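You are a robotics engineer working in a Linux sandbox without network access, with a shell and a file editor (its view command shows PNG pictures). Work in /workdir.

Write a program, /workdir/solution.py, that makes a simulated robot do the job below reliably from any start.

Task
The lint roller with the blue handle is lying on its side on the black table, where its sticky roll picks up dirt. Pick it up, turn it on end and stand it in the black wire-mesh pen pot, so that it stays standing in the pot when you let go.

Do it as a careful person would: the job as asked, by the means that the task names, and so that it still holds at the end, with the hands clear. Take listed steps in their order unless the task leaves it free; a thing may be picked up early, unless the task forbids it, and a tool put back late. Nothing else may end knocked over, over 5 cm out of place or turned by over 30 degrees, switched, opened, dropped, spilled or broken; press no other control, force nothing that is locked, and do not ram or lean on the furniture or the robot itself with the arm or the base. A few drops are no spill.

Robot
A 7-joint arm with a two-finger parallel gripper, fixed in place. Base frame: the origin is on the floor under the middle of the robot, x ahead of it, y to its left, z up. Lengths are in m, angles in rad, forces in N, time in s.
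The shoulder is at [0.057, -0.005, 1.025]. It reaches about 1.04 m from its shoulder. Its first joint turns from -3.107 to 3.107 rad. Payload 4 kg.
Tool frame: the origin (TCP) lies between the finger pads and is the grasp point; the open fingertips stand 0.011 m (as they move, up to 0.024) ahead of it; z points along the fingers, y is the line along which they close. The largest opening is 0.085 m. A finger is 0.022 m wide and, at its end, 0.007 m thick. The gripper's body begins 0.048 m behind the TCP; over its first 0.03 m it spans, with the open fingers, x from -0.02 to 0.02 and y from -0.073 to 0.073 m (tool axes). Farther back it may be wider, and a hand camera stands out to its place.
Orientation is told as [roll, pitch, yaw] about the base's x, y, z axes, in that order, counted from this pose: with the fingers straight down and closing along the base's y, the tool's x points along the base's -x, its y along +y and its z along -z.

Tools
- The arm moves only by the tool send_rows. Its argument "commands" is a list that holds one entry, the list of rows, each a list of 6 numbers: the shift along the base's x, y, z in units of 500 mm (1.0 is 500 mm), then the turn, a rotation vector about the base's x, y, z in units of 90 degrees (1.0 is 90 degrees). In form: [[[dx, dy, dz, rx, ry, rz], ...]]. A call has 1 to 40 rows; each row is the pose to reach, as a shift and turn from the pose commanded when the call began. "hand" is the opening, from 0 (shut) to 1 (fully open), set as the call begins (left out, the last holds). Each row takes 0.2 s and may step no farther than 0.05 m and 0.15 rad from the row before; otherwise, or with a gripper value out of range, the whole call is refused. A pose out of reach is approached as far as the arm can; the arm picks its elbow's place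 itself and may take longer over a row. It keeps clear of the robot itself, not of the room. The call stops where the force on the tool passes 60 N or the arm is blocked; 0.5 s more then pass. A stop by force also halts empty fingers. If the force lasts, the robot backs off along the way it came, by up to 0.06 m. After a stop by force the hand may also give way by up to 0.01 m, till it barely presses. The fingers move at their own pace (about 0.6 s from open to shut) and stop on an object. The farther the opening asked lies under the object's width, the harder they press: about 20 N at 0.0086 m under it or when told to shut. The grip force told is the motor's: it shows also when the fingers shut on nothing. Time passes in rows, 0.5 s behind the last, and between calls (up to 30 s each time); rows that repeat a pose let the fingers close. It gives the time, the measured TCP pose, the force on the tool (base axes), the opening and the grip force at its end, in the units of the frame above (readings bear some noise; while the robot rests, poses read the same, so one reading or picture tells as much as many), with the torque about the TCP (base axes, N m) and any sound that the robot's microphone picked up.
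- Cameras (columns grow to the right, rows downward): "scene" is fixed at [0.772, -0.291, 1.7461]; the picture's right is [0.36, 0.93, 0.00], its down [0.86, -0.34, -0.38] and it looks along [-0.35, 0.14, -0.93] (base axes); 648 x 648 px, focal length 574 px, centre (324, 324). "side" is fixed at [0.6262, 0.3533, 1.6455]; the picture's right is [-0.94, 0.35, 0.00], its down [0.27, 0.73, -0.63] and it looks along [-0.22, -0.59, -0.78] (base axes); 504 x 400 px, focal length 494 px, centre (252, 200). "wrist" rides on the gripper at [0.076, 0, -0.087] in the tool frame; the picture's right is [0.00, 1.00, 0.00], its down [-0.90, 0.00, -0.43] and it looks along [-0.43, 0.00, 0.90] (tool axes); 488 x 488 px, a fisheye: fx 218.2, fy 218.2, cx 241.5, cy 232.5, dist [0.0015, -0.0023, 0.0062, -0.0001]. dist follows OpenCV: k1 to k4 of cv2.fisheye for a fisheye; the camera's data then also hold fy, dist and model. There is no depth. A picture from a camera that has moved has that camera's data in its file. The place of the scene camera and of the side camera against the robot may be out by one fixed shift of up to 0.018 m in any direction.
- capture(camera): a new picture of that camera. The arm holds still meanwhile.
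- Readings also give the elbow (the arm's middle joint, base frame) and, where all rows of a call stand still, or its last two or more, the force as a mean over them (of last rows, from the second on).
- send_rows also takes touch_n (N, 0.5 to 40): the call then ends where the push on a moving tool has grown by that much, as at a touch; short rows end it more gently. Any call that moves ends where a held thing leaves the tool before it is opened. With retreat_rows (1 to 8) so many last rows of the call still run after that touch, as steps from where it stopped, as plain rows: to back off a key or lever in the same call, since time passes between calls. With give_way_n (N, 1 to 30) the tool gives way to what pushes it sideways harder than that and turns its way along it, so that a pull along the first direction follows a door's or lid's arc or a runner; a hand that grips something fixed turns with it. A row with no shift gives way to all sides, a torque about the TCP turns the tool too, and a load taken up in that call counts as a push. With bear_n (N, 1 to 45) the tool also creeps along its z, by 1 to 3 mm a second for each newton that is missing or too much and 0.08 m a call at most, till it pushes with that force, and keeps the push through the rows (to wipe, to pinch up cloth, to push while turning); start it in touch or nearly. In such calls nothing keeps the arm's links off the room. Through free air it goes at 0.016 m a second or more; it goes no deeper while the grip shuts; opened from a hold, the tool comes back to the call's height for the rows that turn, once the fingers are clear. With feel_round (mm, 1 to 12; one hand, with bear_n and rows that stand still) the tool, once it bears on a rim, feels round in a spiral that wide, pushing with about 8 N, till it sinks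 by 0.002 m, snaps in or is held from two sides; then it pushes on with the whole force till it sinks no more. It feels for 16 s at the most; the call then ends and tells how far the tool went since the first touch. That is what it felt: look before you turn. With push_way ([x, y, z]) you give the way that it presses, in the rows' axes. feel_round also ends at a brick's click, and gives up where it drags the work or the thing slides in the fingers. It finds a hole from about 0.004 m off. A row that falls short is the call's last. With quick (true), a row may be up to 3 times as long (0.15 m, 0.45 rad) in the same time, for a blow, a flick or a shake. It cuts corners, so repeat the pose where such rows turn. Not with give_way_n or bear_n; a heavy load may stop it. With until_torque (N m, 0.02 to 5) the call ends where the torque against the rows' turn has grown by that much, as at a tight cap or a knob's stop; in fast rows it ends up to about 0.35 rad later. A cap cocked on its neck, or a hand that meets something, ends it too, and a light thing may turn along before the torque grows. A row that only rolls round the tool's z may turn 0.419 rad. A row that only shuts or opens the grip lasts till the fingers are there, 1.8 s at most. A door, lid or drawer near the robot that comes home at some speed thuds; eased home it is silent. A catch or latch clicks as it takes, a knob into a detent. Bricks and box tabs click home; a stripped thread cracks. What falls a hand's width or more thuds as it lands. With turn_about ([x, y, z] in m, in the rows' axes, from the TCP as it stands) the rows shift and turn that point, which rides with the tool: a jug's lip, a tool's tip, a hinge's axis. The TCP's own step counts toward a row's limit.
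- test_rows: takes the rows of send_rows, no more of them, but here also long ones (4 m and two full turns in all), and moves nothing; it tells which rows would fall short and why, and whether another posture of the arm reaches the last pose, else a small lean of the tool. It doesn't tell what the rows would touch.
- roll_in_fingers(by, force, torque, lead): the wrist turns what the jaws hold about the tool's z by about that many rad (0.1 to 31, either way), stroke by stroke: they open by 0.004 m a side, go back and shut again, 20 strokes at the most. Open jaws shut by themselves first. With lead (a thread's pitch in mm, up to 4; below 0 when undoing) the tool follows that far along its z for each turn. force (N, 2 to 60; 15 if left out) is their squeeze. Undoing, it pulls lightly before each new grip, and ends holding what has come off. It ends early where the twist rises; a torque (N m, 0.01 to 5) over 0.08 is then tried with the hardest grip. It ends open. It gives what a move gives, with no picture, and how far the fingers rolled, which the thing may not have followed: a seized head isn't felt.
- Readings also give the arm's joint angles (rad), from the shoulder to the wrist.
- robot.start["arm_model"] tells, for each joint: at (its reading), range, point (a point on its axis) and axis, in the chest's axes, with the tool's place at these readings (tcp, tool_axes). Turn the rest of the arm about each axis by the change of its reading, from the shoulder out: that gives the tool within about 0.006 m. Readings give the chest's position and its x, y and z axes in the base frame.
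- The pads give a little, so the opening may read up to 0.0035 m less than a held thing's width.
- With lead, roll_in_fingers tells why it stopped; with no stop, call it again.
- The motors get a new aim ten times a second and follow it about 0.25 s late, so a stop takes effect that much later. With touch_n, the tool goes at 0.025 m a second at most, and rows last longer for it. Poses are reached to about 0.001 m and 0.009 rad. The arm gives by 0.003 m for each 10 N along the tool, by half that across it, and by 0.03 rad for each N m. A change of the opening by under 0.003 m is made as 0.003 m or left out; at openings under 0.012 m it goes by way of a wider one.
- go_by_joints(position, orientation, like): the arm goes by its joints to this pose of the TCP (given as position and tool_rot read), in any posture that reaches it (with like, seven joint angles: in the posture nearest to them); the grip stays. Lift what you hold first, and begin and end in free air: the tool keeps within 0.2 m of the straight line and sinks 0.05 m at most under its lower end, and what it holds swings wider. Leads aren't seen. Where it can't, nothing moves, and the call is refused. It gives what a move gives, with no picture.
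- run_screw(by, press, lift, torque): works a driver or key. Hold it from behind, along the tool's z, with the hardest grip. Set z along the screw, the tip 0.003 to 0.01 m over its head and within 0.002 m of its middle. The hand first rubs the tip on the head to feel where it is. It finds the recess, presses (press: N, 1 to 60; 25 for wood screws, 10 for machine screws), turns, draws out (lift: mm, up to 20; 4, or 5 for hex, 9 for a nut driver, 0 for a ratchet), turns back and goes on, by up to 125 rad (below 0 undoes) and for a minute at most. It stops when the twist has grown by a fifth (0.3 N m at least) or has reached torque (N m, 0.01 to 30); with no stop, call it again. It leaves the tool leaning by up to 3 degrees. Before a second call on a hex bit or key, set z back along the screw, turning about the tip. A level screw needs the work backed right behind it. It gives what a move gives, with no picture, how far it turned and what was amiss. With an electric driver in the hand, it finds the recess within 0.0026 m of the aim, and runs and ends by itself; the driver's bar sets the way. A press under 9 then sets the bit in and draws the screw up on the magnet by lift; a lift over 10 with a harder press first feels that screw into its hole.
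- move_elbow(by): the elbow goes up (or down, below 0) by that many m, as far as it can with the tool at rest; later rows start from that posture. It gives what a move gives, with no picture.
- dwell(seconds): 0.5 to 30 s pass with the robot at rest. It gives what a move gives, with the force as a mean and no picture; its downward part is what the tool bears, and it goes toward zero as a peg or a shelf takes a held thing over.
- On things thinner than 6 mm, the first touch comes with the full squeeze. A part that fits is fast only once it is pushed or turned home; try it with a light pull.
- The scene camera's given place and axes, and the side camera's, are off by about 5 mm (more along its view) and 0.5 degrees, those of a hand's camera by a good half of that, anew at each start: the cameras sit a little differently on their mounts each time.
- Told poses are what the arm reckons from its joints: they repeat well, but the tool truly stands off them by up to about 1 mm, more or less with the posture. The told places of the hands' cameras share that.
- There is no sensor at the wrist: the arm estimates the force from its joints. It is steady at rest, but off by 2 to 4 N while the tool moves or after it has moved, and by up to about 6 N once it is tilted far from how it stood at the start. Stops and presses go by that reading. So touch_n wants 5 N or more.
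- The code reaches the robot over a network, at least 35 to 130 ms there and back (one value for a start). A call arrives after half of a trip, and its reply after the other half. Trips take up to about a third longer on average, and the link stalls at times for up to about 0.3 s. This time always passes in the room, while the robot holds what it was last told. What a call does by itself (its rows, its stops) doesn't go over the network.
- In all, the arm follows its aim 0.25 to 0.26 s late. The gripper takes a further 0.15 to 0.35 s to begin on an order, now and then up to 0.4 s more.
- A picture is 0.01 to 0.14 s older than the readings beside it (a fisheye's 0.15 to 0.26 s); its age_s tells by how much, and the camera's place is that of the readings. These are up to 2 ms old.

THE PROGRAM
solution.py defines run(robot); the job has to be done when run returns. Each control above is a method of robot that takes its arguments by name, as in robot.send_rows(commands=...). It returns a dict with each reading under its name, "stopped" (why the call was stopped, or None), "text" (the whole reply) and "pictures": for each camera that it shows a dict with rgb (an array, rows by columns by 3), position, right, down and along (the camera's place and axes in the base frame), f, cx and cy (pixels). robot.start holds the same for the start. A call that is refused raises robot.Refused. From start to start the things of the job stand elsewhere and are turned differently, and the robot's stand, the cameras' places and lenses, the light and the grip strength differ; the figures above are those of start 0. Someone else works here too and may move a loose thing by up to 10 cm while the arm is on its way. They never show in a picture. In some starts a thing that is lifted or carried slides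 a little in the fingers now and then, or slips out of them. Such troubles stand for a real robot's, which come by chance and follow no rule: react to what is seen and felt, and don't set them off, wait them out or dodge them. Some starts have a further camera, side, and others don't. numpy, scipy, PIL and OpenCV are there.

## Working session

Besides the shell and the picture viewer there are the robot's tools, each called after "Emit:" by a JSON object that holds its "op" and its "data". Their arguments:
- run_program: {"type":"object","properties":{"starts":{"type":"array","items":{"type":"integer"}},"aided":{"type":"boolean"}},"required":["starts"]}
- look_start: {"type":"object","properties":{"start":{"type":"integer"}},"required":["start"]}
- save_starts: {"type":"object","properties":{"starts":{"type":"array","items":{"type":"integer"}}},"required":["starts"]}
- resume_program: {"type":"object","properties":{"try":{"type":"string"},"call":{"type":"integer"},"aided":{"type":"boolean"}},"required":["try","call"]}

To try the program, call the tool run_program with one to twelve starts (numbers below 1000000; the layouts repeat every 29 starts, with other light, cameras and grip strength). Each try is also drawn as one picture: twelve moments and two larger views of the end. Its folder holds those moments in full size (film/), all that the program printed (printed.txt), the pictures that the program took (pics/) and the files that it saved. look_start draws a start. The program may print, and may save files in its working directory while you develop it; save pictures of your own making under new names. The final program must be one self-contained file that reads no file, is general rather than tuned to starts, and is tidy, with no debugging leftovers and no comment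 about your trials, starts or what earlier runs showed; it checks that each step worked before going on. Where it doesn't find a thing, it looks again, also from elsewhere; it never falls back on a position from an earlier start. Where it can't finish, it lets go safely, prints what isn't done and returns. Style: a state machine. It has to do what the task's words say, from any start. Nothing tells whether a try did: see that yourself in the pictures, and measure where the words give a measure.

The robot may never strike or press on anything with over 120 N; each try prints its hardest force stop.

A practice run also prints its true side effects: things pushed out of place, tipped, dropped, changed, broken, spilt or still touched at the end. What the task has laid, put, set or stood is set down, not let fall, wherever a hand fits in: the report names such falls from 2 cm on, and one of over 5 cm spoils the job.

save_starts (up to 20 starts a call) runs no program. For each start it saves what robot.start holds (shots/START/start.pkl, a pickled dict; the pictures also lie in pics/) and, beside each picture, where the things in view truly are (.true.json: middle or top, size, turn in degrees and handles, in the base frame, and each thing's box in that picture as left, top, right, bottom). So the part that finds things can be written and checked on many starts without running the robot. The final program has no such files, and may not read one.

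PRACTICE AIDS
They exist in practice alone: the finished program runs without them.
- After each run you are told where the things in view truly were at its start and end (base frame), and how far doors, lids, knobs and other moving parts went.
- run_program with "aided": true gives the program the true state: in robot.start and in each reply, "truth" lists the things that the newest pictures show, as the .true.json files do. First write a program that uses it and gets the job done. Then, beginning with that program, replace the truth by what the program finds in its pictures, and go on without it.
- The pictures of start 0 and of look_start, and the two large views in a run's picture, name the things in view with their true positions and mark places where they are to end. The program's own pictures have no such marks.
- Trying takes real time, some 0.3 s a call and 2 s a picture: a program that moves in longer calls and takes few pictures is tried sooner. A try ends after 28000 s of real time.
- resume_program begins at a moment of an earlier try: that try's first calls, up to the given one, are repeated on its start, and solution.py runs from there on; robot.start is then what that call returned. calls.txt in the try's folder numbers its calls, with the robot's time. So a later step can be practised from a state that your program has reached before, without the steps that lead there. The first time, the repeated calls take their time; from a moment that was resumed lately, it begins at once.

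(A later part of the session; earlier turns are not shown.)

```bash
cd /workdir && cat src/30_plan.py src/40_arm.py
```

```text
# ---------------------------------------------------------------- kinematics

class Kinematics:
    """The arm's model, for many postures at once."""

    def __init__(self, start):
        model = start["arm_model"]
        chest, origin = np.array(start["chest axes"]).T, np.array(start["chest position"])
        self.limits = np.array(model["range"])
        self.points = np.array(model["point"]) @ chest.T + origin
        self.axes = unit(np.array(model["axis"]) @ chest.T)
        self.tcp = chest @ model["tcp"] + origin
        self.tool = Rotation.from_matrix(chest @ np.array(model["tool_axes"]).T).as_matrix()
        points, axes, pose = self.forward(-np.array([model["at"]]))
        self.points, self.axes, self.tcp, self.tool = points[0], axes[0], pose.position[0], pose.tool[0]
        self.shoulder = np.array([*self.points[0, :2], self.points[1, 2]])
        self.upper_arm, self.forearm = np.diff(self.points[[1, 3, 5], 2])
        self.hand = self.tcp[2] - self.points[5, 2]
        self.reach = self.upper_arm + self.forearm

    def forward(self, joints):
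        """The joints' points and axes, and the tool's pose."""
        rotation, shift = np.tile(np.eye(3), (len(joints), 1, 1)), np.zeros((len(joints), 3))
        points, axes = np.empty((2, len(joints), 7, 3))
        for j in range(7):
            points[:, j] = rotation @ self.points[j] + shift
            axes[:, j] = rotation @ self.axes[j]
            rotation = rotation @ turn(joints[:, j, None] * self.axes[j])
            shift = points[:, j] - rotation @ self.points[j]
        return points, axes, Pose(rotation @ self.tcp + shift, rotation @ self.tool)

    def to_wrist(self, pose):
        return pose.position - self.hand * pose.tool[..., 2] - self.shoulder

    def pulled_in(self, pose, margin=0.015):
        """The pose, moved level toward the shoulder if the wrist would be out of reach."""
        wrist = self.to_wrist(pose)
        allowed = np.sqrt(np.maximum((self.reach - margin) ** 2 - wrist[..., 2] ** 2, 0))
        excess = np.maximum(length(wrist[..., :2]) - allowed, 0)
        return Pose(pose.position - excess[..., None] * level(heading(wrist)), pose.tool)

    def inverse(self, pose, wrist_side):
        """Elbow-up postures for poses; `wrist_side` (1 or -1) is the way that the wrist bends."""
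        wrist = self.to_wrist(pose)
        distance, upper, lower = length(wrist), self.upper_arm, self.forearm
        elbow = np.arccos(np.clip((distance ** 2 - upper ** 2 - lower ** 2) / (2 * upper * lower), -1, 1))
        swing = heading(wrist)
        lean = np.arccos(wrist[:, 2] / distance) - np.arctan2(lower * np.sin(elbow), upper + lower * np.cos(elbow))
        rest = inverted(turn(swing[:, None] * UP) @ turn((lean + elbow)[:, None] * (0, 1, 0))) @ pose.tool @ self.tool.T
        return np.stack([swing, lean, 0 * swing, elbow,
                         -np.arctan2(wrist_side * rest[:, 1, 2], wrist_side * rest[:, 0, 2]),
                         wrist_side * np.arccos(np.clip(rest[:, 2, 2], -1, 1)),
                         -np.arctan2(wrist_side * rest[:, 2, 1], -wrist_side * rest[:, 2, 0])], -1)

    def strain(self, joints):
        """Zero for an easy posture, more near the joints' ends, infinite at them."""
        spare = np.minimum(joints - self.limits[:, 0], self.limits[:, 1] - joints)
        cost = 3 * (ramp(-spare, -0.4, -0.08) ** 2).sum(-1) + 3 * np.maximum(-joints[:, 1], 0)
        return np.where(spare.min(-1) < 0.08, np.inf, cost)

    def path_strain(self, joints, path):
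        """The worst strain as the arm follows a path from these postures, with the least joint motion."""
        worst = np.zeros(len(joints))
        for goal in path:
            for _ in range(5):
                points, axes, pose = self.forward(joints)
                error = np.hstack([goal.position - pose.position, 0.3 * turn_between(pose.tool, goal.tool)])
                slopes = np.concatenate([np.cross(axes, pose.position[:, None] - points), 0.3 * axes], -1)
                step = (slopes @ np.linalg.solve(inverted(slopes) @ slopes + 2e-5 * np.eye(6), error[..., None]))[..., 0]
                joints = joints + step / np.maximum(length(step) / 0.4, 1)[:, None]
            worst = np.maximum(worst, np.where(length(error) < 0.003, self.strain(joints), np.inf))
        return worst


# ---------------------------------------------------------------- planning

# The hand and wrist as balls: x, y, z in the tool frame, and radius.
HAND_BALLS = np.array([(0, side * y, z, radius) for side in (-1, 1) for y, z, radius in
                       ((0.027, 0.008, 0.016), (0.034, -0.025, 0.022), (0.042, -0.068, 0.028))]
                      + [(0, 0, -0.125, 0.045), (-0.045, 0, -0.106, 0.028), (0.083, 0, -0.104, 0.026),
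                         (0.055, -0.025, -0.157, 0.03), (0.055, 0.025, -0.157, 0.03),
                         (0, 0, -0.19, 0.046), (0, 0, -0.25, 0.046), (0, 0, -0.31, 0.06)])
GRASP_OPENING = 0.042
NECK = -0.027
BEST_LEAN = np.radians(35)
RELAY_LIFT = 0.018
CARRY_CLEARANCE = 0.025
# Where to hold the upright roller to see the pot: how far short of it, and how far aside.
LOOK_OFFSETS = ((0.0, 0.0), (0.04, 0.085), (0.04, -0.085), (0.0, 0.0), (0.12, 0.11), (0.12, -0.11))
WITHDRAWAL = 0.11

# A way to take the handle: `lean` points the fingers toward the roll, `bank` rolls the hand about
# the roller, and `facing` is 1 with the camera on the roll's side, -1 with it on the handle's.
Grip = namedtuple("Grip", "lean bank facing")
Grasp = namedtuple("Grasp", "grip joints for_pot")


def chosen(group, index):
    return type(group)(*(member[index] for member in group))


def raised(pose, height):
    return Pose(pose.position + np.asarray(height)[..., None] * UP, pose.tool)


def backed(pose, distance):
    return Pose(pose.position - distance * pose.tool[..., 2], pose.tool)


def grip_place(grip):
    """The station to grip and how far the TCP stays short of the axis, to clear the roll and the table."""
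    cos, sin = np.cos(grip.lean), np.abs(np.sin(grip.lean))
    station = np.where(grip.lean >= 0, NECK - 0.005 * sin,
                       np.minimum(NECK, ROLL_START - 0.002 - (0.025 * sin + 0.02) / cos))
    short = np.where(grip.lean >= 0, 0.002, np.maximum(0.002, (0.029 + 0.02 * sin) / cos - 0.048))
    for opening, tip in ((GRASP_OPENING, 0.022), (0.022, 0.024)):
        depth = (ROLL_RADIUS - 0.0035 - (opening / 2 + 0.009) * np.abs(np.sin(grip.bank))) / np.cos(grip.bank)
        short = np.maximum(short, tip - (depth - 0.011 * sin) / cos)
    return station, short


def grasp_pose(roller, grip):
    lean, bank, facing = (np.asarray(value)[..., None] for value in grip)
    down = np.sin(bank) * np.cross(UP, roller.axis) - np.cos(bank) * UP
    z = np.sin(lean) * roller.axis + np.cos(lean) * down
    x = facing * (np.cos(lean) * roller.axis - np.sin(lean) * down)
    station, short = (np.asarray(value)[..., None] for value in grip_place(grip))
    return Pose(roller.middle + station * roller.axis - short * z, np.stack([x, np.cross(z, x), z], -1))


def upright_pose(held, foot, bearing):
    """The pose in which the held roller stands upright on `foot`, with the hand pointing along `bearing`."""
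    side = unit((0, 1, 0) - held.axis[1] * held.axis)
    ahead = level(bearing)
    down = np.broadcast_to(-UP, ahead.shape)
    tool = np.stack([down, np.cross(ahead, down), ahead], -1) @ np.array([held.axis, side, np.cross(held.axis, side)])
    return Pose(foot - rotated(tool, held.middle + HALF_LENGTH * held.axis), tool)


def spine(roller):
    """Points along the roller's axis, on a new last-but-one index."""
    stations = np.linspace(-HALF_LENGTH, HALF_LENGTH, 7)[:, None]
    return roller.middle[..., None, :] + stations * roller.axis[..., None, :]


def shortfall(gaps, wanted, least):
    """A cost that grows from 0 as a gap falls under `wanted`, and is infinite under `least`."""
    return np.where(gaps < least, np.inf, 3 * ramp(-gaps, -wanted, -least) ** 2)


class Planner:
    """Chooses poses and postures that the arm can reach with room to spare."""

    def __init__(self, kinematics):
        self.kinematics = kinematics
        self.table = None
        self.pot, self.pot_doubt = None, 0.0

    def crowding(self, path, mind_pot=True):
        """The cost of the hand's nearness to the pot, the robot's stand and the edge of the known room."""
        worst = 0.0
        for pose in path:
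            balls, radii = pose.position[:, None] + HAND_BALLS[:, :3] @ inverted(pose.tool), HAND_BALLS[:, 3]
            stand = np.hypot(length(balls[..., :2] - self.kinematics.shoulder[:2]), np.maximum(balls[..., 2] - 1.0, 0))
            cost = shortfall((stand - radii).min(1), 0.22, 0.12)
            if self.table is not None:
                cost += 40 * np.maximum(0.13 - (self.table.room(balls) - radii).min(1), 0)
            if mind_pot and self.pot is not None:
                cost += shortfall((gap_to_pot(balls, self.pot) - radii).min(1) - self.pot_doubt, 0.035, 0.003)
            worst = np.maximum(worst, cost)
        return worst

    def hover_pose(self, grasp):
        return self.kinematics.pulled_in(raised(backed(grasp, 0.1), 0.09))

    def descent(self, grasp):
        """The way from hovering to the grasp and a little up again."""
        hover, ready = self.hover_pose(grasp), backed(grasp, 0.045)
        between = Pose((hover.position + ready.position) / 2, grasp.tool)
        return [hover, between, ready, grasp, raised(grasp, RELAY_LIFT)]

    def grasp_costs(self, rollers, grips, wrist_sides):
        """The cost of each grasp, and the posture to hover in before it."""
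        kinematics = self.kinematics
        grasps = grasp_pose(rollers, grips)
        path = self.descent(grasps)
        joints = kinematics.inverse(path[0], wrist_sides)
        costs = self.crowding(path) + kinematics.strain(joints)
        costs[length(kinematics.to_wrist(grasps)) > kinematics.reach - 0.01] = np.inf
        left = np.isfinite(costs)
        if left.any():
            costs[left] += kinematics.path_strain(joints[left], [chosen(pose, left) for pose in path])
        return costs, joints

    def grasps(self, roller, joints_now, failed):
        """A few ways to take the lying roller, the best first; those that suit standing it in the pot lead."""
        kinematics = self.kinematics
        lean, bank, facing, wrist_side = combinations(np.radians(np.arange(-45, 41, 5)),
                                                      np.radians(np.arange(-45, 46, 5)), (1, -1), (1, -1))
        grips = Grip(lean, bank, facing)
        station, short = grip_place(grips)
        costs, joints = self.grasp_costs(roller, grips, wrist_side)
        camera_low = facing * lean < np.radians(-21)
        shallow = short + 0.011 * np.abs(np.tan(lean)) > 0.0245
        costs[camera_low | shallow] = np.inf
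        for_pot = (facing > 0) & (lean > np.radians(24)) & (np.abs(bank) < np.radians(26)) & (costs < 4)
        costs += 0.15 * np.abs(joints - joints_now).max(1) + 4 * np.abs(bank)
        costs += np.where(for_pot, 8 * np.abs(lean - BEST_LEAN), 100 + 2 * np.abs(lean) + 150 * (NECK - station))
        costs += self.crowding([kinematics.forward(joints_now + share * (joints - joints_now))[2]
                                for share in (0.2, 0.4, 0.6, 0.8)], mind_pot=False).clip(max=20)

        def like(grip):
            return (facing == grip.facing) & (np.hypot(lean - grip.lean, bank - grip.bank) < np.radians(8))

        for grip in failed:
            costs[like(grip)] = np.inf
        for _ in range(12):
            i = costs.argmin()
            if np.isinf(costs[i]):
                return
            grip = chosen(grips, i)
            costs[like(grip) & (wrist_side == wrist_side[i])] = np.inf
            holding = kinematics.inverse(chosen(grasp_pose(roller, grip), None), wrist_side[i])[0]
            if for_pot[i] or self.relays(roller, grip, holding):
                yield Grasp(grip, joints[i], for_pot[i])

    def spin(self, pose, joints_now):
        """The pose turned well round its own axis, whichever way there is more room; or None."""
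        angles = np.array([-1.5, 1.5, -1.0, 1.0])
        path = [Pose(np.tile(pose.position, (4, 1)), pose.tool @ turn(share * angles[:, None] * UP)) for share in (0.5, 1)]
        costs = self.crowding(path) + self.kinematics.path_strain(np.tile(joints_now, (4, 1)), path) - np.abs(angles)
        return chosen(path[-1], costs.argmin()) if np.isfinite(costs.min()) else None

    def relays(self, roller, grip, joints_now):
        """Paths that lay the gripped roller down where it can be taken for the pot, the best first."""
        neck = roller.middle + NECK * roller.axis
        offsets = np.arange(-0.36, 0.37, 0.04)
        x, y, swing = combinations(offsets, offsets, np.radians(np.arange(-180, 181, 15)))
        shift = np.stack([x, y, 0 * x], -1)

        def laid(share, index):
            axis = level(heading(roller.axis) + share * swing[index])
            return Roller(neck + share * shift[index] - NECK * axis, axis)

        goals = laid(1.0, slice(None))
        costs = 5 * length(shift) + 0.6 * np.abs(swing)
        costs += shortfall(self.table.bare(spine(goals)).min(1), 0.08, 0.035)
        costs += shortfall(self.table.top(spine(goals)).min(1), 0.16, 0.08)
        costs += shortfall(gap_to_pot(spine(goals), self.pot).min(1), 0.16, 0.07)
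        index = np.flatnonzero(np.isfinite(costs))
        if len(index):
            best = Grip(*np.tile([[BEST_LEAN], [0.0], [1.0]], len(index)))
            costs[index] += 2 * np.minimum(*(self.grasp_costs(laid(1.0, index), best, side)[0] for side in (1, -1)))
        index = np.argsort(costs)[:min(np.isfinite(costs).sum(), 300)]
        if not len(index):
            return []
        costs, path = costs[index], []
        for share in np.linspace(0, 1, 13):
            carried = laid(share, index)
            path.append(raised(grasp_pose(carried, grip._replace(bank=grip.bank * (1 - share))), RELAY_LIFT))
            if share > 0.2:
                costs += shortfall(gap_to_pot(spine(carried), self.pot).min(1) - self.pot_doubt, 0.08, 0.035) / 3
        path.append(raised(path[-1], 0.001 - RELAY_LIFT))
        whole = path + [backed(path[-1], 0.05), self.hover_pose(path[-1])]
        costs += self.crowding(whole) + self.kinematics.path_strain(np.tile(joints_now, (len(index), 1)), whole)
        return [[chosen(pose, i) for pose in path] for i in np.argsort(costs)[:8] if np.isfinite(costs[i])]

    def look_pose(self, held, bearing, offset=(0.0, 0.0)):
        """Upright and higher than the pot, where the wrist camera sees both."""
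        beside = offset[1] * level(bearing + np.pi / 2) - offset[0] * level(bearing)
        return upright_pose(held, self.pot + (POT_RIM_Z + CARRY_CLEARANCE - TABLE_Z) * UP + beside, bearing)

    def way_in(self, held, bearing):
        """Over the pot, down in it, and withdrawn from the standing roller."""
        down = upright_pose(held, self.pot, bearing)
        return [self.look_pose(held, bearing), down, backed(down, WITHDRAWAL)]

    def carries(self, held, joints_now, offset, failed):
        """Bearings from which to stand the roller in the pot, each with the path there, the best first."""
        kinematics = self.kinematics
        bearing, wrist_side = combinations(np.radians(np.arange(0, 360, 10)), (1, -1))
        look = self.look_pose(held, bearing, offset)
        rest = [look] + self.way_in(held, bearing)
        joints = kinematics.inverse(look, wrist_side)
        costs = kinematics.path_strain(joints, rest) + self.crowding(rest, mind_pot=False)
        costs += 0.4 * np.abs(joints - joints_now).max(1) + np.where(np.isin(bearing, failed), np.inf, 0)
        path, margin = [], np.inf
        for share in np.linspace(0, 1, 13)[1:-1]:
            pose = kinematics.forward(joints_now + share * (joints - joints_now))[2]
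            roller = in_base(held, pose)
            lowest = spine(roller)[..., 2].min(1) - ROLL_RADIUS * length(roller.axis[:, :2])
            path.append(kinematics.pulled_in(raised(pose, np.maximum(POT_RIM_Z + CARRY_CLEARANCE - lowest, 0))))
            margin = np.minimum(margin, self.table.top(roller.middle))
        path.append(look)
        costs += 20 * np.maximum(0.15 - np.minimum(margin, self.table.top(in_base(held, look).middle)), 0)
        costs += self.crowding(path) + kinematics.path_strain(np.tile(joints_now, (len(joints), 1)), path)
        return [(bearing[i], [chosen(pose, i) for pose in path]) for i in np.argsort(costs)[:12] if np.isfinite(costs[i])]

    def lookouts(self, place, joints_now):
        """Poses with postures from which the wrist camera has a clear view of a place, the best first."""
        bearing, wrist_side = combinations(np.radians(np.arange(0, 360, 20)), (1, -1))
        ahead = level(bearing)
        above = Roller(np.append(place[:2], TABLE_Z + 0.3) - 0.08 * ahead, ahead)
        poses = grasp_pose(above, Grip(np.radians(30), 0.0, 1.0))
        pulled = self.kinematics.pulled_in(poses)
        joints = self.kinematics.inverse(pulled, wrist_side)
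        costs = self.kinematics.strain(joints) + self.crowding([pulled]) + 10 * length(pulled.position - poses.position)
        costs += 0.3 * np.abs(joints - joints_now).max(1)
        return [(chosen(pulled, i), joints[i]) for i in np.argsort(costs)[:4] if np.isfinite(costs[i])]




# ---------------------------------------------------------------- the arm

TOOL_DOWN = np.diag([-1.0, 1.0, -1.0])
FULL_OPENING = 0.085
FREE_HEIGHT = POT_RIM_Z + 0.09


class Dropped(Exception):
    """The roller has left the fingers."""


class Arm:
    """The robot's controls, in terms of poses."""

    ROWS_PER_CALL = 34

    def __init__(self, robot):
        self.robot = robot
        self.fixed_cameras = [camera for camera in robot.start["pictures"] if camera != "wrist"]
        self.mount = None
        self.holding, self.trail = False, []
        self.note(robot.start)

    def note(self, reply):
        tool = Rotation.from_euler("xyz", reply["tool_rot"]).as_matrix() @ TOOL_DOWN
        self.pose = Pose(np.array(reply["position"], float), tool)
        self.joints = np.array(reply["joint angles"], float)
        self.opening = reply["grip_width"]
        self.stopped = bool(reply.get("stopped"))
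        if self.holding and self.opening < 0.013:
            self.holding = False
            raise Dropped

    def view(self, camera, picture):
        if camera != "wrist":
            return View(camera, picture)
        view = View(camera, picture, self.pose, self.opening)
        if self.mount is not None:
            view.position += self.pose.tool @ self.mount
        return view

    def look(self, camera):
        return self.view(camera, self.robot.capture(camera=camera)["pictures"][camera])

    def fixed_views(self):
        return (self.look(camera) for camera in self.fixed_cameras)

    def is_at(self, pose):
        return (length(pose.position - self.pose.position) < 0.005
                and length(turn_between(self.pose.tool, pose.tool)) < 0.04)

    def rows(self, path):
        rows, before = [], np.zeros(3)
        for pose in path:
            rotation = turn_between(self.pose.tool, pose.tool)
            before = min(rotation, rotation - 2 * np.pi * unit(rotation), key=lambda option: length(option - before))
            rows.append([*((pose.position - self.pose.position) / 0.5).tolist(), *(before / (np.pi / 2)).tolist()])
        return [rows]

    def can_follow(self, path):
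        try:
            return not self.robot.test_rows(commands=self.rows(path)).get("would fall short")
        except self.robot.Refused:
            return False

    def follow(self, path, step=0.026, touch=None):
        """Move through some poses, by about `step` a row; tells whether the last was reached.

        Free moves start and end softly.  With `touch` (N) the pace is even and a touch ends the move.
        """
        positions = np.array([pose.position for pose in [self.pose, *path]])
        tools = np.array([pose.tool for pose in [self.pose, *path]])
        spans = np.maximum(length(np.diff(positions, axis=0)), length(turn_between(tools[:-1], tools[1:])) / 3) / step
        marks = np.concatenate([[0], np.cumsum(spans + 1e-6)])
        turning = Slerp(marks, Rotation.from_matrix(tools))
        calls = int(np.ceil(marks[-1] / (self.ROWS_PER_CALL - 2)))
        shares = np.linspace(0, 1, int(np.ceil(marks[-1] / calls)) + 3)[1:]
        if touch is None:
            shares = shares ** 2 * (3 - 2 * shares)
        for call in range(calls):
            at = np.minimum((call + shares) / calls * marks[-1], marks[-1])
            places = np.stack([np.interp(at, marks, values) for values in positions.T], -1)
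            poses = [Pose(*pair) for pair in zip(places, turning(at).as_matrix())]
            options = {} if touch is None else {"touch_n": touch}
            self.note(self.robot.send_rows(commands=self.rows(poses), **options))
            if self.holding:
                self.trail += [pose for pose, mark in zip(path, marks[1:]) if at[0] <= mark < at[-1]] + [self.pose]
            if self.stopped or not self.is_at(poses[-1]):
                return False
        return True

    def swing_to(self, pose, joints):
        """Go through free air to a pose, in the posture nearest to `joints`; tells whether it was reached."""
        orientation = Rotation.from_matrix(pose.tool @ TOOL_DOWN).as_euler("xyz")
        try:
            self.note(self.robot.go_by_joints(position=pose.position.tolist(), orientation=orientation.tolist(),
                                              like=joints.tolist()))
        except self.robot.Refused:
            return False
        return self.is_at(pose)

    def set_hand(self, opening):
        self.holding = False
        self.note(self.robot.send_rows(commands=[[[0.0] * 6] * 5], hand=opening / FULL_OPENING))

    def grip(self):
        """Shut the hand; tells whether it holds something as thick as the handle."""
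        self.set_hand(0.0)
        self.holding, self.trail = 0.016 < self.opening < 0.034, [self.pose]
        return self.holding

    def rest(self, seconds):
        self.note(self.robot.dwell(seconds=seconds))
```

```bash
cd /workdir && cat src/50_job.py; cat dev/try.py
```

```text
# ---------------------------------------------------------------- the job

class State(Enum):
    SURVEY = "finding the roller and the pot"
    SEARCH = "looking for the roller and the pot from elsewhere"
    APPROACH = "reaching the roller"
    INSPECT = "measuring the lying roller"
    TAKE = "taking the handle"
    RELAY = "laying the roller within better reach"
    LIFT = "lifting the roller"
    CARRY = "turning the roller on end beside the pot"
    ALIGN = "centring the roller over the pot"
    LOWER = "lowering the roller into the pot"
    RELEASE = "letting go of the roller"
    VERIFY = "seeing that the roller stands in the pot"
    RECOVER = "getting clear after a mishap"
    GIVE_UP = "giving up"
    END = "the end"


class Job:
    """The state machine.  Each state's method does one step, checks it and returns the next state."""

    MOST_VISITS = 16
    MOVED_AT_MOST = 0.15
    WRIST_DOUBT, FIXED_DOUBT = 0.006, 0.025

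    def __init__(self, robot):
        self.robot = robot
        self.arm = Arm(robot)
        self.kinematics = Kinematics(robot.start)
        self.planner = Planner(self.kinematics)
        self.visits = Counter()
        self.trouble = ""
        self.pot_sightings = {}
        self.roller = None
        self.grasp, self.failed_grips = None, []
        self.held = None
        self.bearing, self.failed_bearings = None, []
        self.blind_looks = 0

    def run(self):
        state = State.SURVEY
        while state is not State.END:
            self.visits[state] += 1
            if self.visits[state] > self.MOST_VISITS:
                self.trouble, state = f"no success in {state.value}", State.GIVE_UP
            try:
                state = getattr(self, state.name.lower())()
            except (Dropped, self.robot.Refused):
                state = State.END if state is State.GIVE_UP else State.RECOVER

    # Steps that several states share.

    def see_pot(self, view, roller, anywhere=False):
        """Bring the pot's place up to date from a view; tells whether the view shows it."""
        planner = self.planner
        centre, reach = (self.kinematics.shoulder, 1.0) if anywhere else (planner.pot, self.MOVED_AT_MOST)
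        place = find_pot(view, centre, reach, roller)
        if place is None:
            return False
        before = self.pot_sightings.get(view.camera, planner.pot)
        if view.hand is not None:
            planner.pot, planner.pot_doubt = place, self.WRIST_DOUBT
        elif planner.pot is None or length(place - before) > (0.006 if view.camera in self.pot_sightings else 0.04):
            planner.pot, planner.pot_doubt = place, self.FIXED_DOUBT
        self.pot_sightings[view.camera] = place
        return True

    def check_pot(self, view, roller):
        """Look for the pot in a wrist view, else with the fixed cameras; tells how far it has moved."""
        before = self.planner.pot
        any(self.see_pot(each, roller) for each in itertools.chain([view], self.arm.fixed_views()))
        return length(self.planner.pot - before)

    def see_held(self):
        """Measure how the roller sits in the fingers.  Gives the view, or None if it does not show that."""
        view = self.arm.look("wrist")
        held = find_held_roller(view, self.held)
        if held is None:
            self.arm.rest(0.5)
            return None
        self.held = held
        return view

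    def held_foot(self):
        roller = in_base(self.held, self.arm.pose)
        return roller.middle + HALF_LENGTH * roller.axis

    def rise(self, height=FREE_HEIGHT):
        """Go up to this height of the TCP, drawing in only as far as the reach demands."""
        lacking = height - self.arm.pose.position[2]
        return lacking < 0.005 or self.arm.follow(
            [self.kinematics.pulled_in(raised(self.arm.pose, share * lacking), margin)
             for share, margin in ((0.15, 0.002), (0.5, 0.01), (1.0, 0.015))], step=0.018)

    def let_go(self, opening, distance):
        self.arm.set_hand(opening)
        return self.arm.follow([backed(self.arm.pose, distance)], step=0.012)

    def stands_in_pot(self, views):
        for view in views:
            roller = find_standing_roller(view, self.planner.pot)
            if roller is not None and self.see_pot(view, roller):
                foot = roller.middle + HALF_LENGTH * roller.axis
                if length((foot - self.pot_sightings[view.camera])[:2]) < POT_RADIUS - 0.01:
                    return True
        return False

    def calibrate(self, view, roller):
        """Learn where the wrist camera truly sits from a second view, with the hand turned about its axis."""
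        home = self.arm.pose
        spun = self.planner.spin(home, self.arm.joints)
        if spun is not None and self.arm.follow([spun]):
            second = self.arm.look("wrist")
            self.arm.mount = mount_error([view, second], roller)
            self.see_pot(second, roller)
        self.arm.follow([home])

    # The states.

    def survey(self):
        arm, planner = self.arm, self.planner
        if self.visits[State.SURVEY] == 1:
            views = [arm.view(camera, self.robot.start["pictures"][camera]) for camera in arm.fixed_cameras + ["wrist"]]
        else:
            views = [*arm.fixed_views(), arm.look("wrist")]
        sightings = (find_lying_roller(view, self.kinematics.shoulder, 1.15) for view in views)
        roller = next((found for found in sightings if found is not None), None)
        pot_seen = any(self.see_pot(view, roller, anywhere=True) for view in views)
        if roller is None and pot_seen and self.stands_in_pot(views):
            return State.VERIFY
        if roller is None or planner.pot is None:
            return State.SEARCH
        if planner.table is None:
            planner.table = TableMap(views, roller, planner.pot, arm.pose)
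        self.roller, self.failed_grips = roller, []
        return State.APPROACH

    def search(self):
        scene = View("scene", self.robot.start["pictures"]["scene"])
        middle = scene.position + scene.axes[2] * (TABLE_Z - scene.position[2]) / scene.axes[2, 2]
        turn_index = self.visits[State.SEARCH] - 1
        swing, distance = (0.0, -0.45, 0.45)[turn_index % 3], (0.7, 0.5, 0.9)[turn_index // 3 % 3]
        shoulder = self.kinematics.shoulder
        place = shoulder + distance * level(heading(middle - shoulder) + swing)
        self.rise()
        any(self.arm.swing_to(pose, joints) for pose, joints in self.planner.lookouts(place, self.arm.joints))
        return State.SURVEY

    def approach(self):
        self.rise()
        for self.grasp in self.planner.grasps(self.roller, self.arm.joints, self.failed_grips):
            pose = grasp_pose(self.roller, self.grasp.grip)
            if self.arm.swing_to(self.planner.hover_pose(pose), self.grasp.joints):
                if self.arm.can_follow(self.planner.descent(pose)):
                    return State.INSPECT
                self.failed_grips.append(self.grasp.grip)
        return State.SEARCH

    def inspect(self):
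        view = self.arm.look("wrist")
        roller = find_lying_roller(view, self.roller.middle, self.MOVED_AT_MOST + HALF_LENGTH)
        if roller is None:
            return State.SEARCH if self.visits[State.INSPECT] % 2 == 0 else State.SURVEY
        moved = length(spine(roller) - spine(self.roller)).max()
        if self.arm.mount is None and moved < 0.05 and self.visits[State.INSPECT] < 5:
            self.calibrate(view, roller)
            return State.INSPECT
        self.roller = roller
        if self.check_pot(view, roller) > 0.012 or moved > 0.008:
            return State.APPROACH
        return State.TAKE

    def take(self):
        arm, grip = self.arm, self.grasp.grip
        hover, between, ready = self.planner.descent(grasp_pose(self.roller, grip))[:3]
        arm.set_hand(GRASP_OPENING)
        if not arm.follow([hover, between, ready]):
            self.failed_grips.append(grip)
            return State.RECOVER
        view = arm.look("wrist")
        roller = find_lying_roller(view, self.roller.middle, 0.12)
        if roller is None or length(spine(roller) - spine(self.roller)).max() > 0.012 or self.check_pot(view, roller) > 0.02:
            arm.follow([between, hover])
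            return State.INSPECT
        self.roller, pose = roller, grasp_pose(roller, grip)
        if arm.follow([backed(pose, 0.035), pose], step=0.005, touch=8) and arm.grip():
            planned = self.held = in_tool(roller, arm.pose)
            if self.see_held() and abs((self.held.middle - planned.middle) @ planned.axis) < 0.012:
                return State.LIFT if self.grasp.for_pot else State.RELAY
        self.let_go(GRASP_OPENING, 0.04)
        arm.follow([between, hover])
        return State.INSPECT

    def relay(self):
        arm = self.arm
        paths = self.planner.relays(self.roller, self.grasp.grip, arm.joints)
        path = next((path for path in paths if arm.can_follow(path)), None)
        if path is None:
            self.failed_grips.append(self.grasp.grip)
        else:
            self.failed_grips = []
            arm.follow(path[:-1], step=0.02)
            arm.follow([raised(arm.pose, path[-1].position[2] - arm.pose.position[2])], step=0.003, touch=6)
        laid = in_base(self.held, arm.pose)
        self.roller = Roller(np.append(laid.middle[:2], LYING_Z), level(heading(laid.axis)))
        self.let_go(GRASP_OPENING, 0.05)
        arm.follow([self.planner.hover_pose(self.arm.pose)])
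        roller = find_lying_roller(arm.look("wrist"), self.roller.middle, self.MOVED_AT_MOST + HALF_LENGTH)
        if roller is None:
            return State.SURVEY
        self.roller = roller
        return State.APPROACH

    def lift(self):
        self.failed_bearings, self.blind_looks = [], 0
        self.rise(POT_RIM_Z + CARRY_CLEARANCE + ROLL_RADIUS + 0.005)
        view = self.see_held()
        if view is None:
            return State.LIFT
        self.check_pot(view, in_base(self.held, self.arm.pose))
        return State.CARRY

    def carry(self):
        arm, planner = self.arm, self.planner
        offset = LOOK_OFFSETS[self.blind_looks % len(LOOK_OFFSETS)]
        for bearing, path in planner.carries(self.held, arm.joints, offset, self.failed_bearings):
            if arm.can_follow(path + planner.way_in(self.held, bearing)):
                self.bearing = bearing
                return State.ALIGN if arm.follow(path, step=0.022) else State.CARRY
        self.trouble = "the arm cannot hold the roller upright over the pot"
        return State.GIVE_UP

    def align(self):
        arm, planner = self.arm, self.planner
        view = self.see_held()
        if view is None:
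            return State.ALIGN
        roller = in_base(self.held, arm.pose)
        if not self.see_pot(view, roller):
            any(self.see_pot(each, roller, anywhere=True) for each in arm.fixed_views())
            self.blind_looks += 1
            return State.CARRY
        way_in = planner.way_in(self.held, self.bearing)
        if not arm.can_follow(way_in):
            self.failed_bearings.append(self.bearing)
            return State.CARRY
        if length((self.held_foot() - planner.pot)[:2]) < 0.004 and roller.axis[2] < -np.cos(0.05):
            return State.LOWER
        climb = max(POT_RIM_Z + CARRY_CLEARANCE - self.held_foot()[2], 0.0)
        arm.follow([raised(arm.pose, climb), way_in[0]], step=0.015)
        return State.ALIGN

    def lower(self):
        arm, planner = self.arm, self.planner
        floor = upright_pose(self.held, np.append(planner.pot[:2], POT_FLOOR_Z), self.bearing)
        centred = raised(floor, arm.pose.position[2] - floor.position[2])
        if self.held_foot()[2] < POT_FLOOR_Z + 0.012 or arm.follow([centred, raised(floor, 0.007)], step=0.005, touch=5):
            arm.follow([raised(floor, -0.005)], step=0.001, touch=5)
        view = self.see_held()
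        if view is not None:
            self.check_pot(view, in_base(self.held, arm.pose))
        foot = self.held_foot()
        inside = length((foot - planner.pot)[:2]) < 0.016 + planner.pot_doubt and foot[2] < POT_RIM_Z - 0.015
        if inside:
            return State.RELEASE if foot[2] < POT_FLOOR_Z + 0.005 else State.LOWER
        arm.follow([raised(arm.pose, max(POT_RIM_Z + CARRY_CLEARANCE - foot[2], 0.005))], step=0.01)
        return State.ALIGN

    def release(self):
        self.let_go(FULL_OPENING, WITHDRAWAL)
        self.arm.follow([self.kinematics.pulled_in(raised(self.arm.pose, 0.06))], step=0.015)
        return State.VERIFY

    def verify(self):
        self.arm.rest(1.0)
        if self.stands_in_pot(itertools.chain([self.arm.look("wrist")], self.arm.fixed_views())):
            print("Done: the lint roller stands in the pen pot.")
            return State.END
        self.rise(POT_FLOOR_Z + 2 * HALF_LENGTH + 0.09)
        return State.SURVEY

    def recover(self):
        if self.arm.holding:
            return State.LIFT if self.grasp.for_pot else State.RELAY
        self.let_go(GRASP_OPENING, 0.04)
        self.rise(FREE_HEIGHT + 0.08)
        self.arm.rest(1.5)
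        return State.SURVEY

    def give_up(self):
        print(f"Not done: the lint roller is not seen standing in the pen pot ({self.trouble}).")
        arm = self.arm
        if arm.holding:
            if gap_to_pot(self.held_foot() + 0.02 * UP, self.planner.pot) > 0:
                taken = arm.trail[0]
                arm.follow([pose for pose in arm.trail[::-1] if pose.position[2] > taken.position[2] + 0.015] or [arm.pose])
                arm.follow([taken], step=0.004, touch=6)
            self.let_go(GRASP_OPENING, 0.06)
        self.rise()
        return State.END


def run(robot):
    Job(robot).run()
import os
SAT=float(os.environ.get('SAT',12));RISE=float(os.environ.get('RISE',0.6));PEN=float(os.environ.get('PEN',0.06))
def outline_edges(view, roller, reach):
    points, tangents, outward, blue = roller_outline(view, roller)
    pixels = view.project(points)
    normals = unit(view.project(points + 1e-4 * tangents) - pixels)[:, ::-1] * (1, -1)
    normals *= np.sign((normals * (view.project(points + 1e-4 * outward) - pixels)).sum(1))[:, None]
    offsets = np.arange(-reach - 2, reach + 2.1, 0.25)
    lines = pixels[:, None] + offsets[:, None] * normals[:, None]
    profiles = np.where(blue[:, None], view.sample(view.blueness, lines), view.sample(view.light, lines))
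    falls = -ndimage.gaussian_filter1d(profiles, 3.0, axis=1, order=1, mode="nearest") * 4
    falls[blue] *= view.sample(view.blue, lines[blue] - 2 * normals[blue, None])
    falls[~blue] = np.maximum(falls[~blue], -RISE * falls[~blue])
    peaks = falls == ndimage.maximum_filter1d(falls, 9, axis=1)
    best = (peaks * np.tanh(falls / SAT) * np.exp(-0.5 * (offsets / reach) ** 2)).argmax(1)
    near = np.abs(offsets - offsets[best, None]) < 1.6
    weights = np.maximum(falls, 0) ** 2 * near + 1e-9
    shifts = (weights * offsets).sum(1) / weights.sum(1)
    clear = ramp(falls[np.arange(len(best)), best], 1.5, 6.0) * view.sees(points)
    return points, pixels + shifts[:, None] * normals, normals, clear

def shifted_in_grip(held, slide, pivot, sink=0.0, aside=0.0, skew=0.0):
    slide, pivot = np.asarray(slide)[..., None], np.asarray(pivot)[..., None]
    across = np.array([0.0, 1.0, 0.0]); normal = np.cross(held.axis, across)
    axis = unit(np.cos(pivot) * held.axis + np.sin(pivot) * normal + skew * across)
    station = -held.middle @ held.axis
    grip = held.middle + station * held.axis + sink * normal + aside * across
    return Roller(grip + (slide - station) * axis, axis)

def find_held_roller(view, expected):
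    starts = [expected]
    slides = np.arange(-0.02, 0.05, 0.002)
    for pivot in np.radians(np.arange(-24, 40, 4)) * np.sign(expected.axis[0]):
        options = shifted_in_grip(expected, slides, np.full_like(slides, pivot))
        scores = roller_likeness(view, *in_base(options, view.hand))
        if scores.max() > 0.0:
            starts.append(chosen(options, scores.argmax()))
    found, best = None, 0.4
    for rough in starts:
        values, support = fit_roller([view], lambda values, _: in_base(shifted_in_grip(rough, *values), view.hand),
                                     (0.005, 0.05, 0.002, 0.001, 0.004), (12, 8, 5, 3, 2))
        held = shifted_in_grip(rough, *values)
        score = support - PEN * ramp(length(spine(held) - spine(expected)).max(), 0.004, 0.012)
        if score > best:
            found, best = held, score
    return found
```

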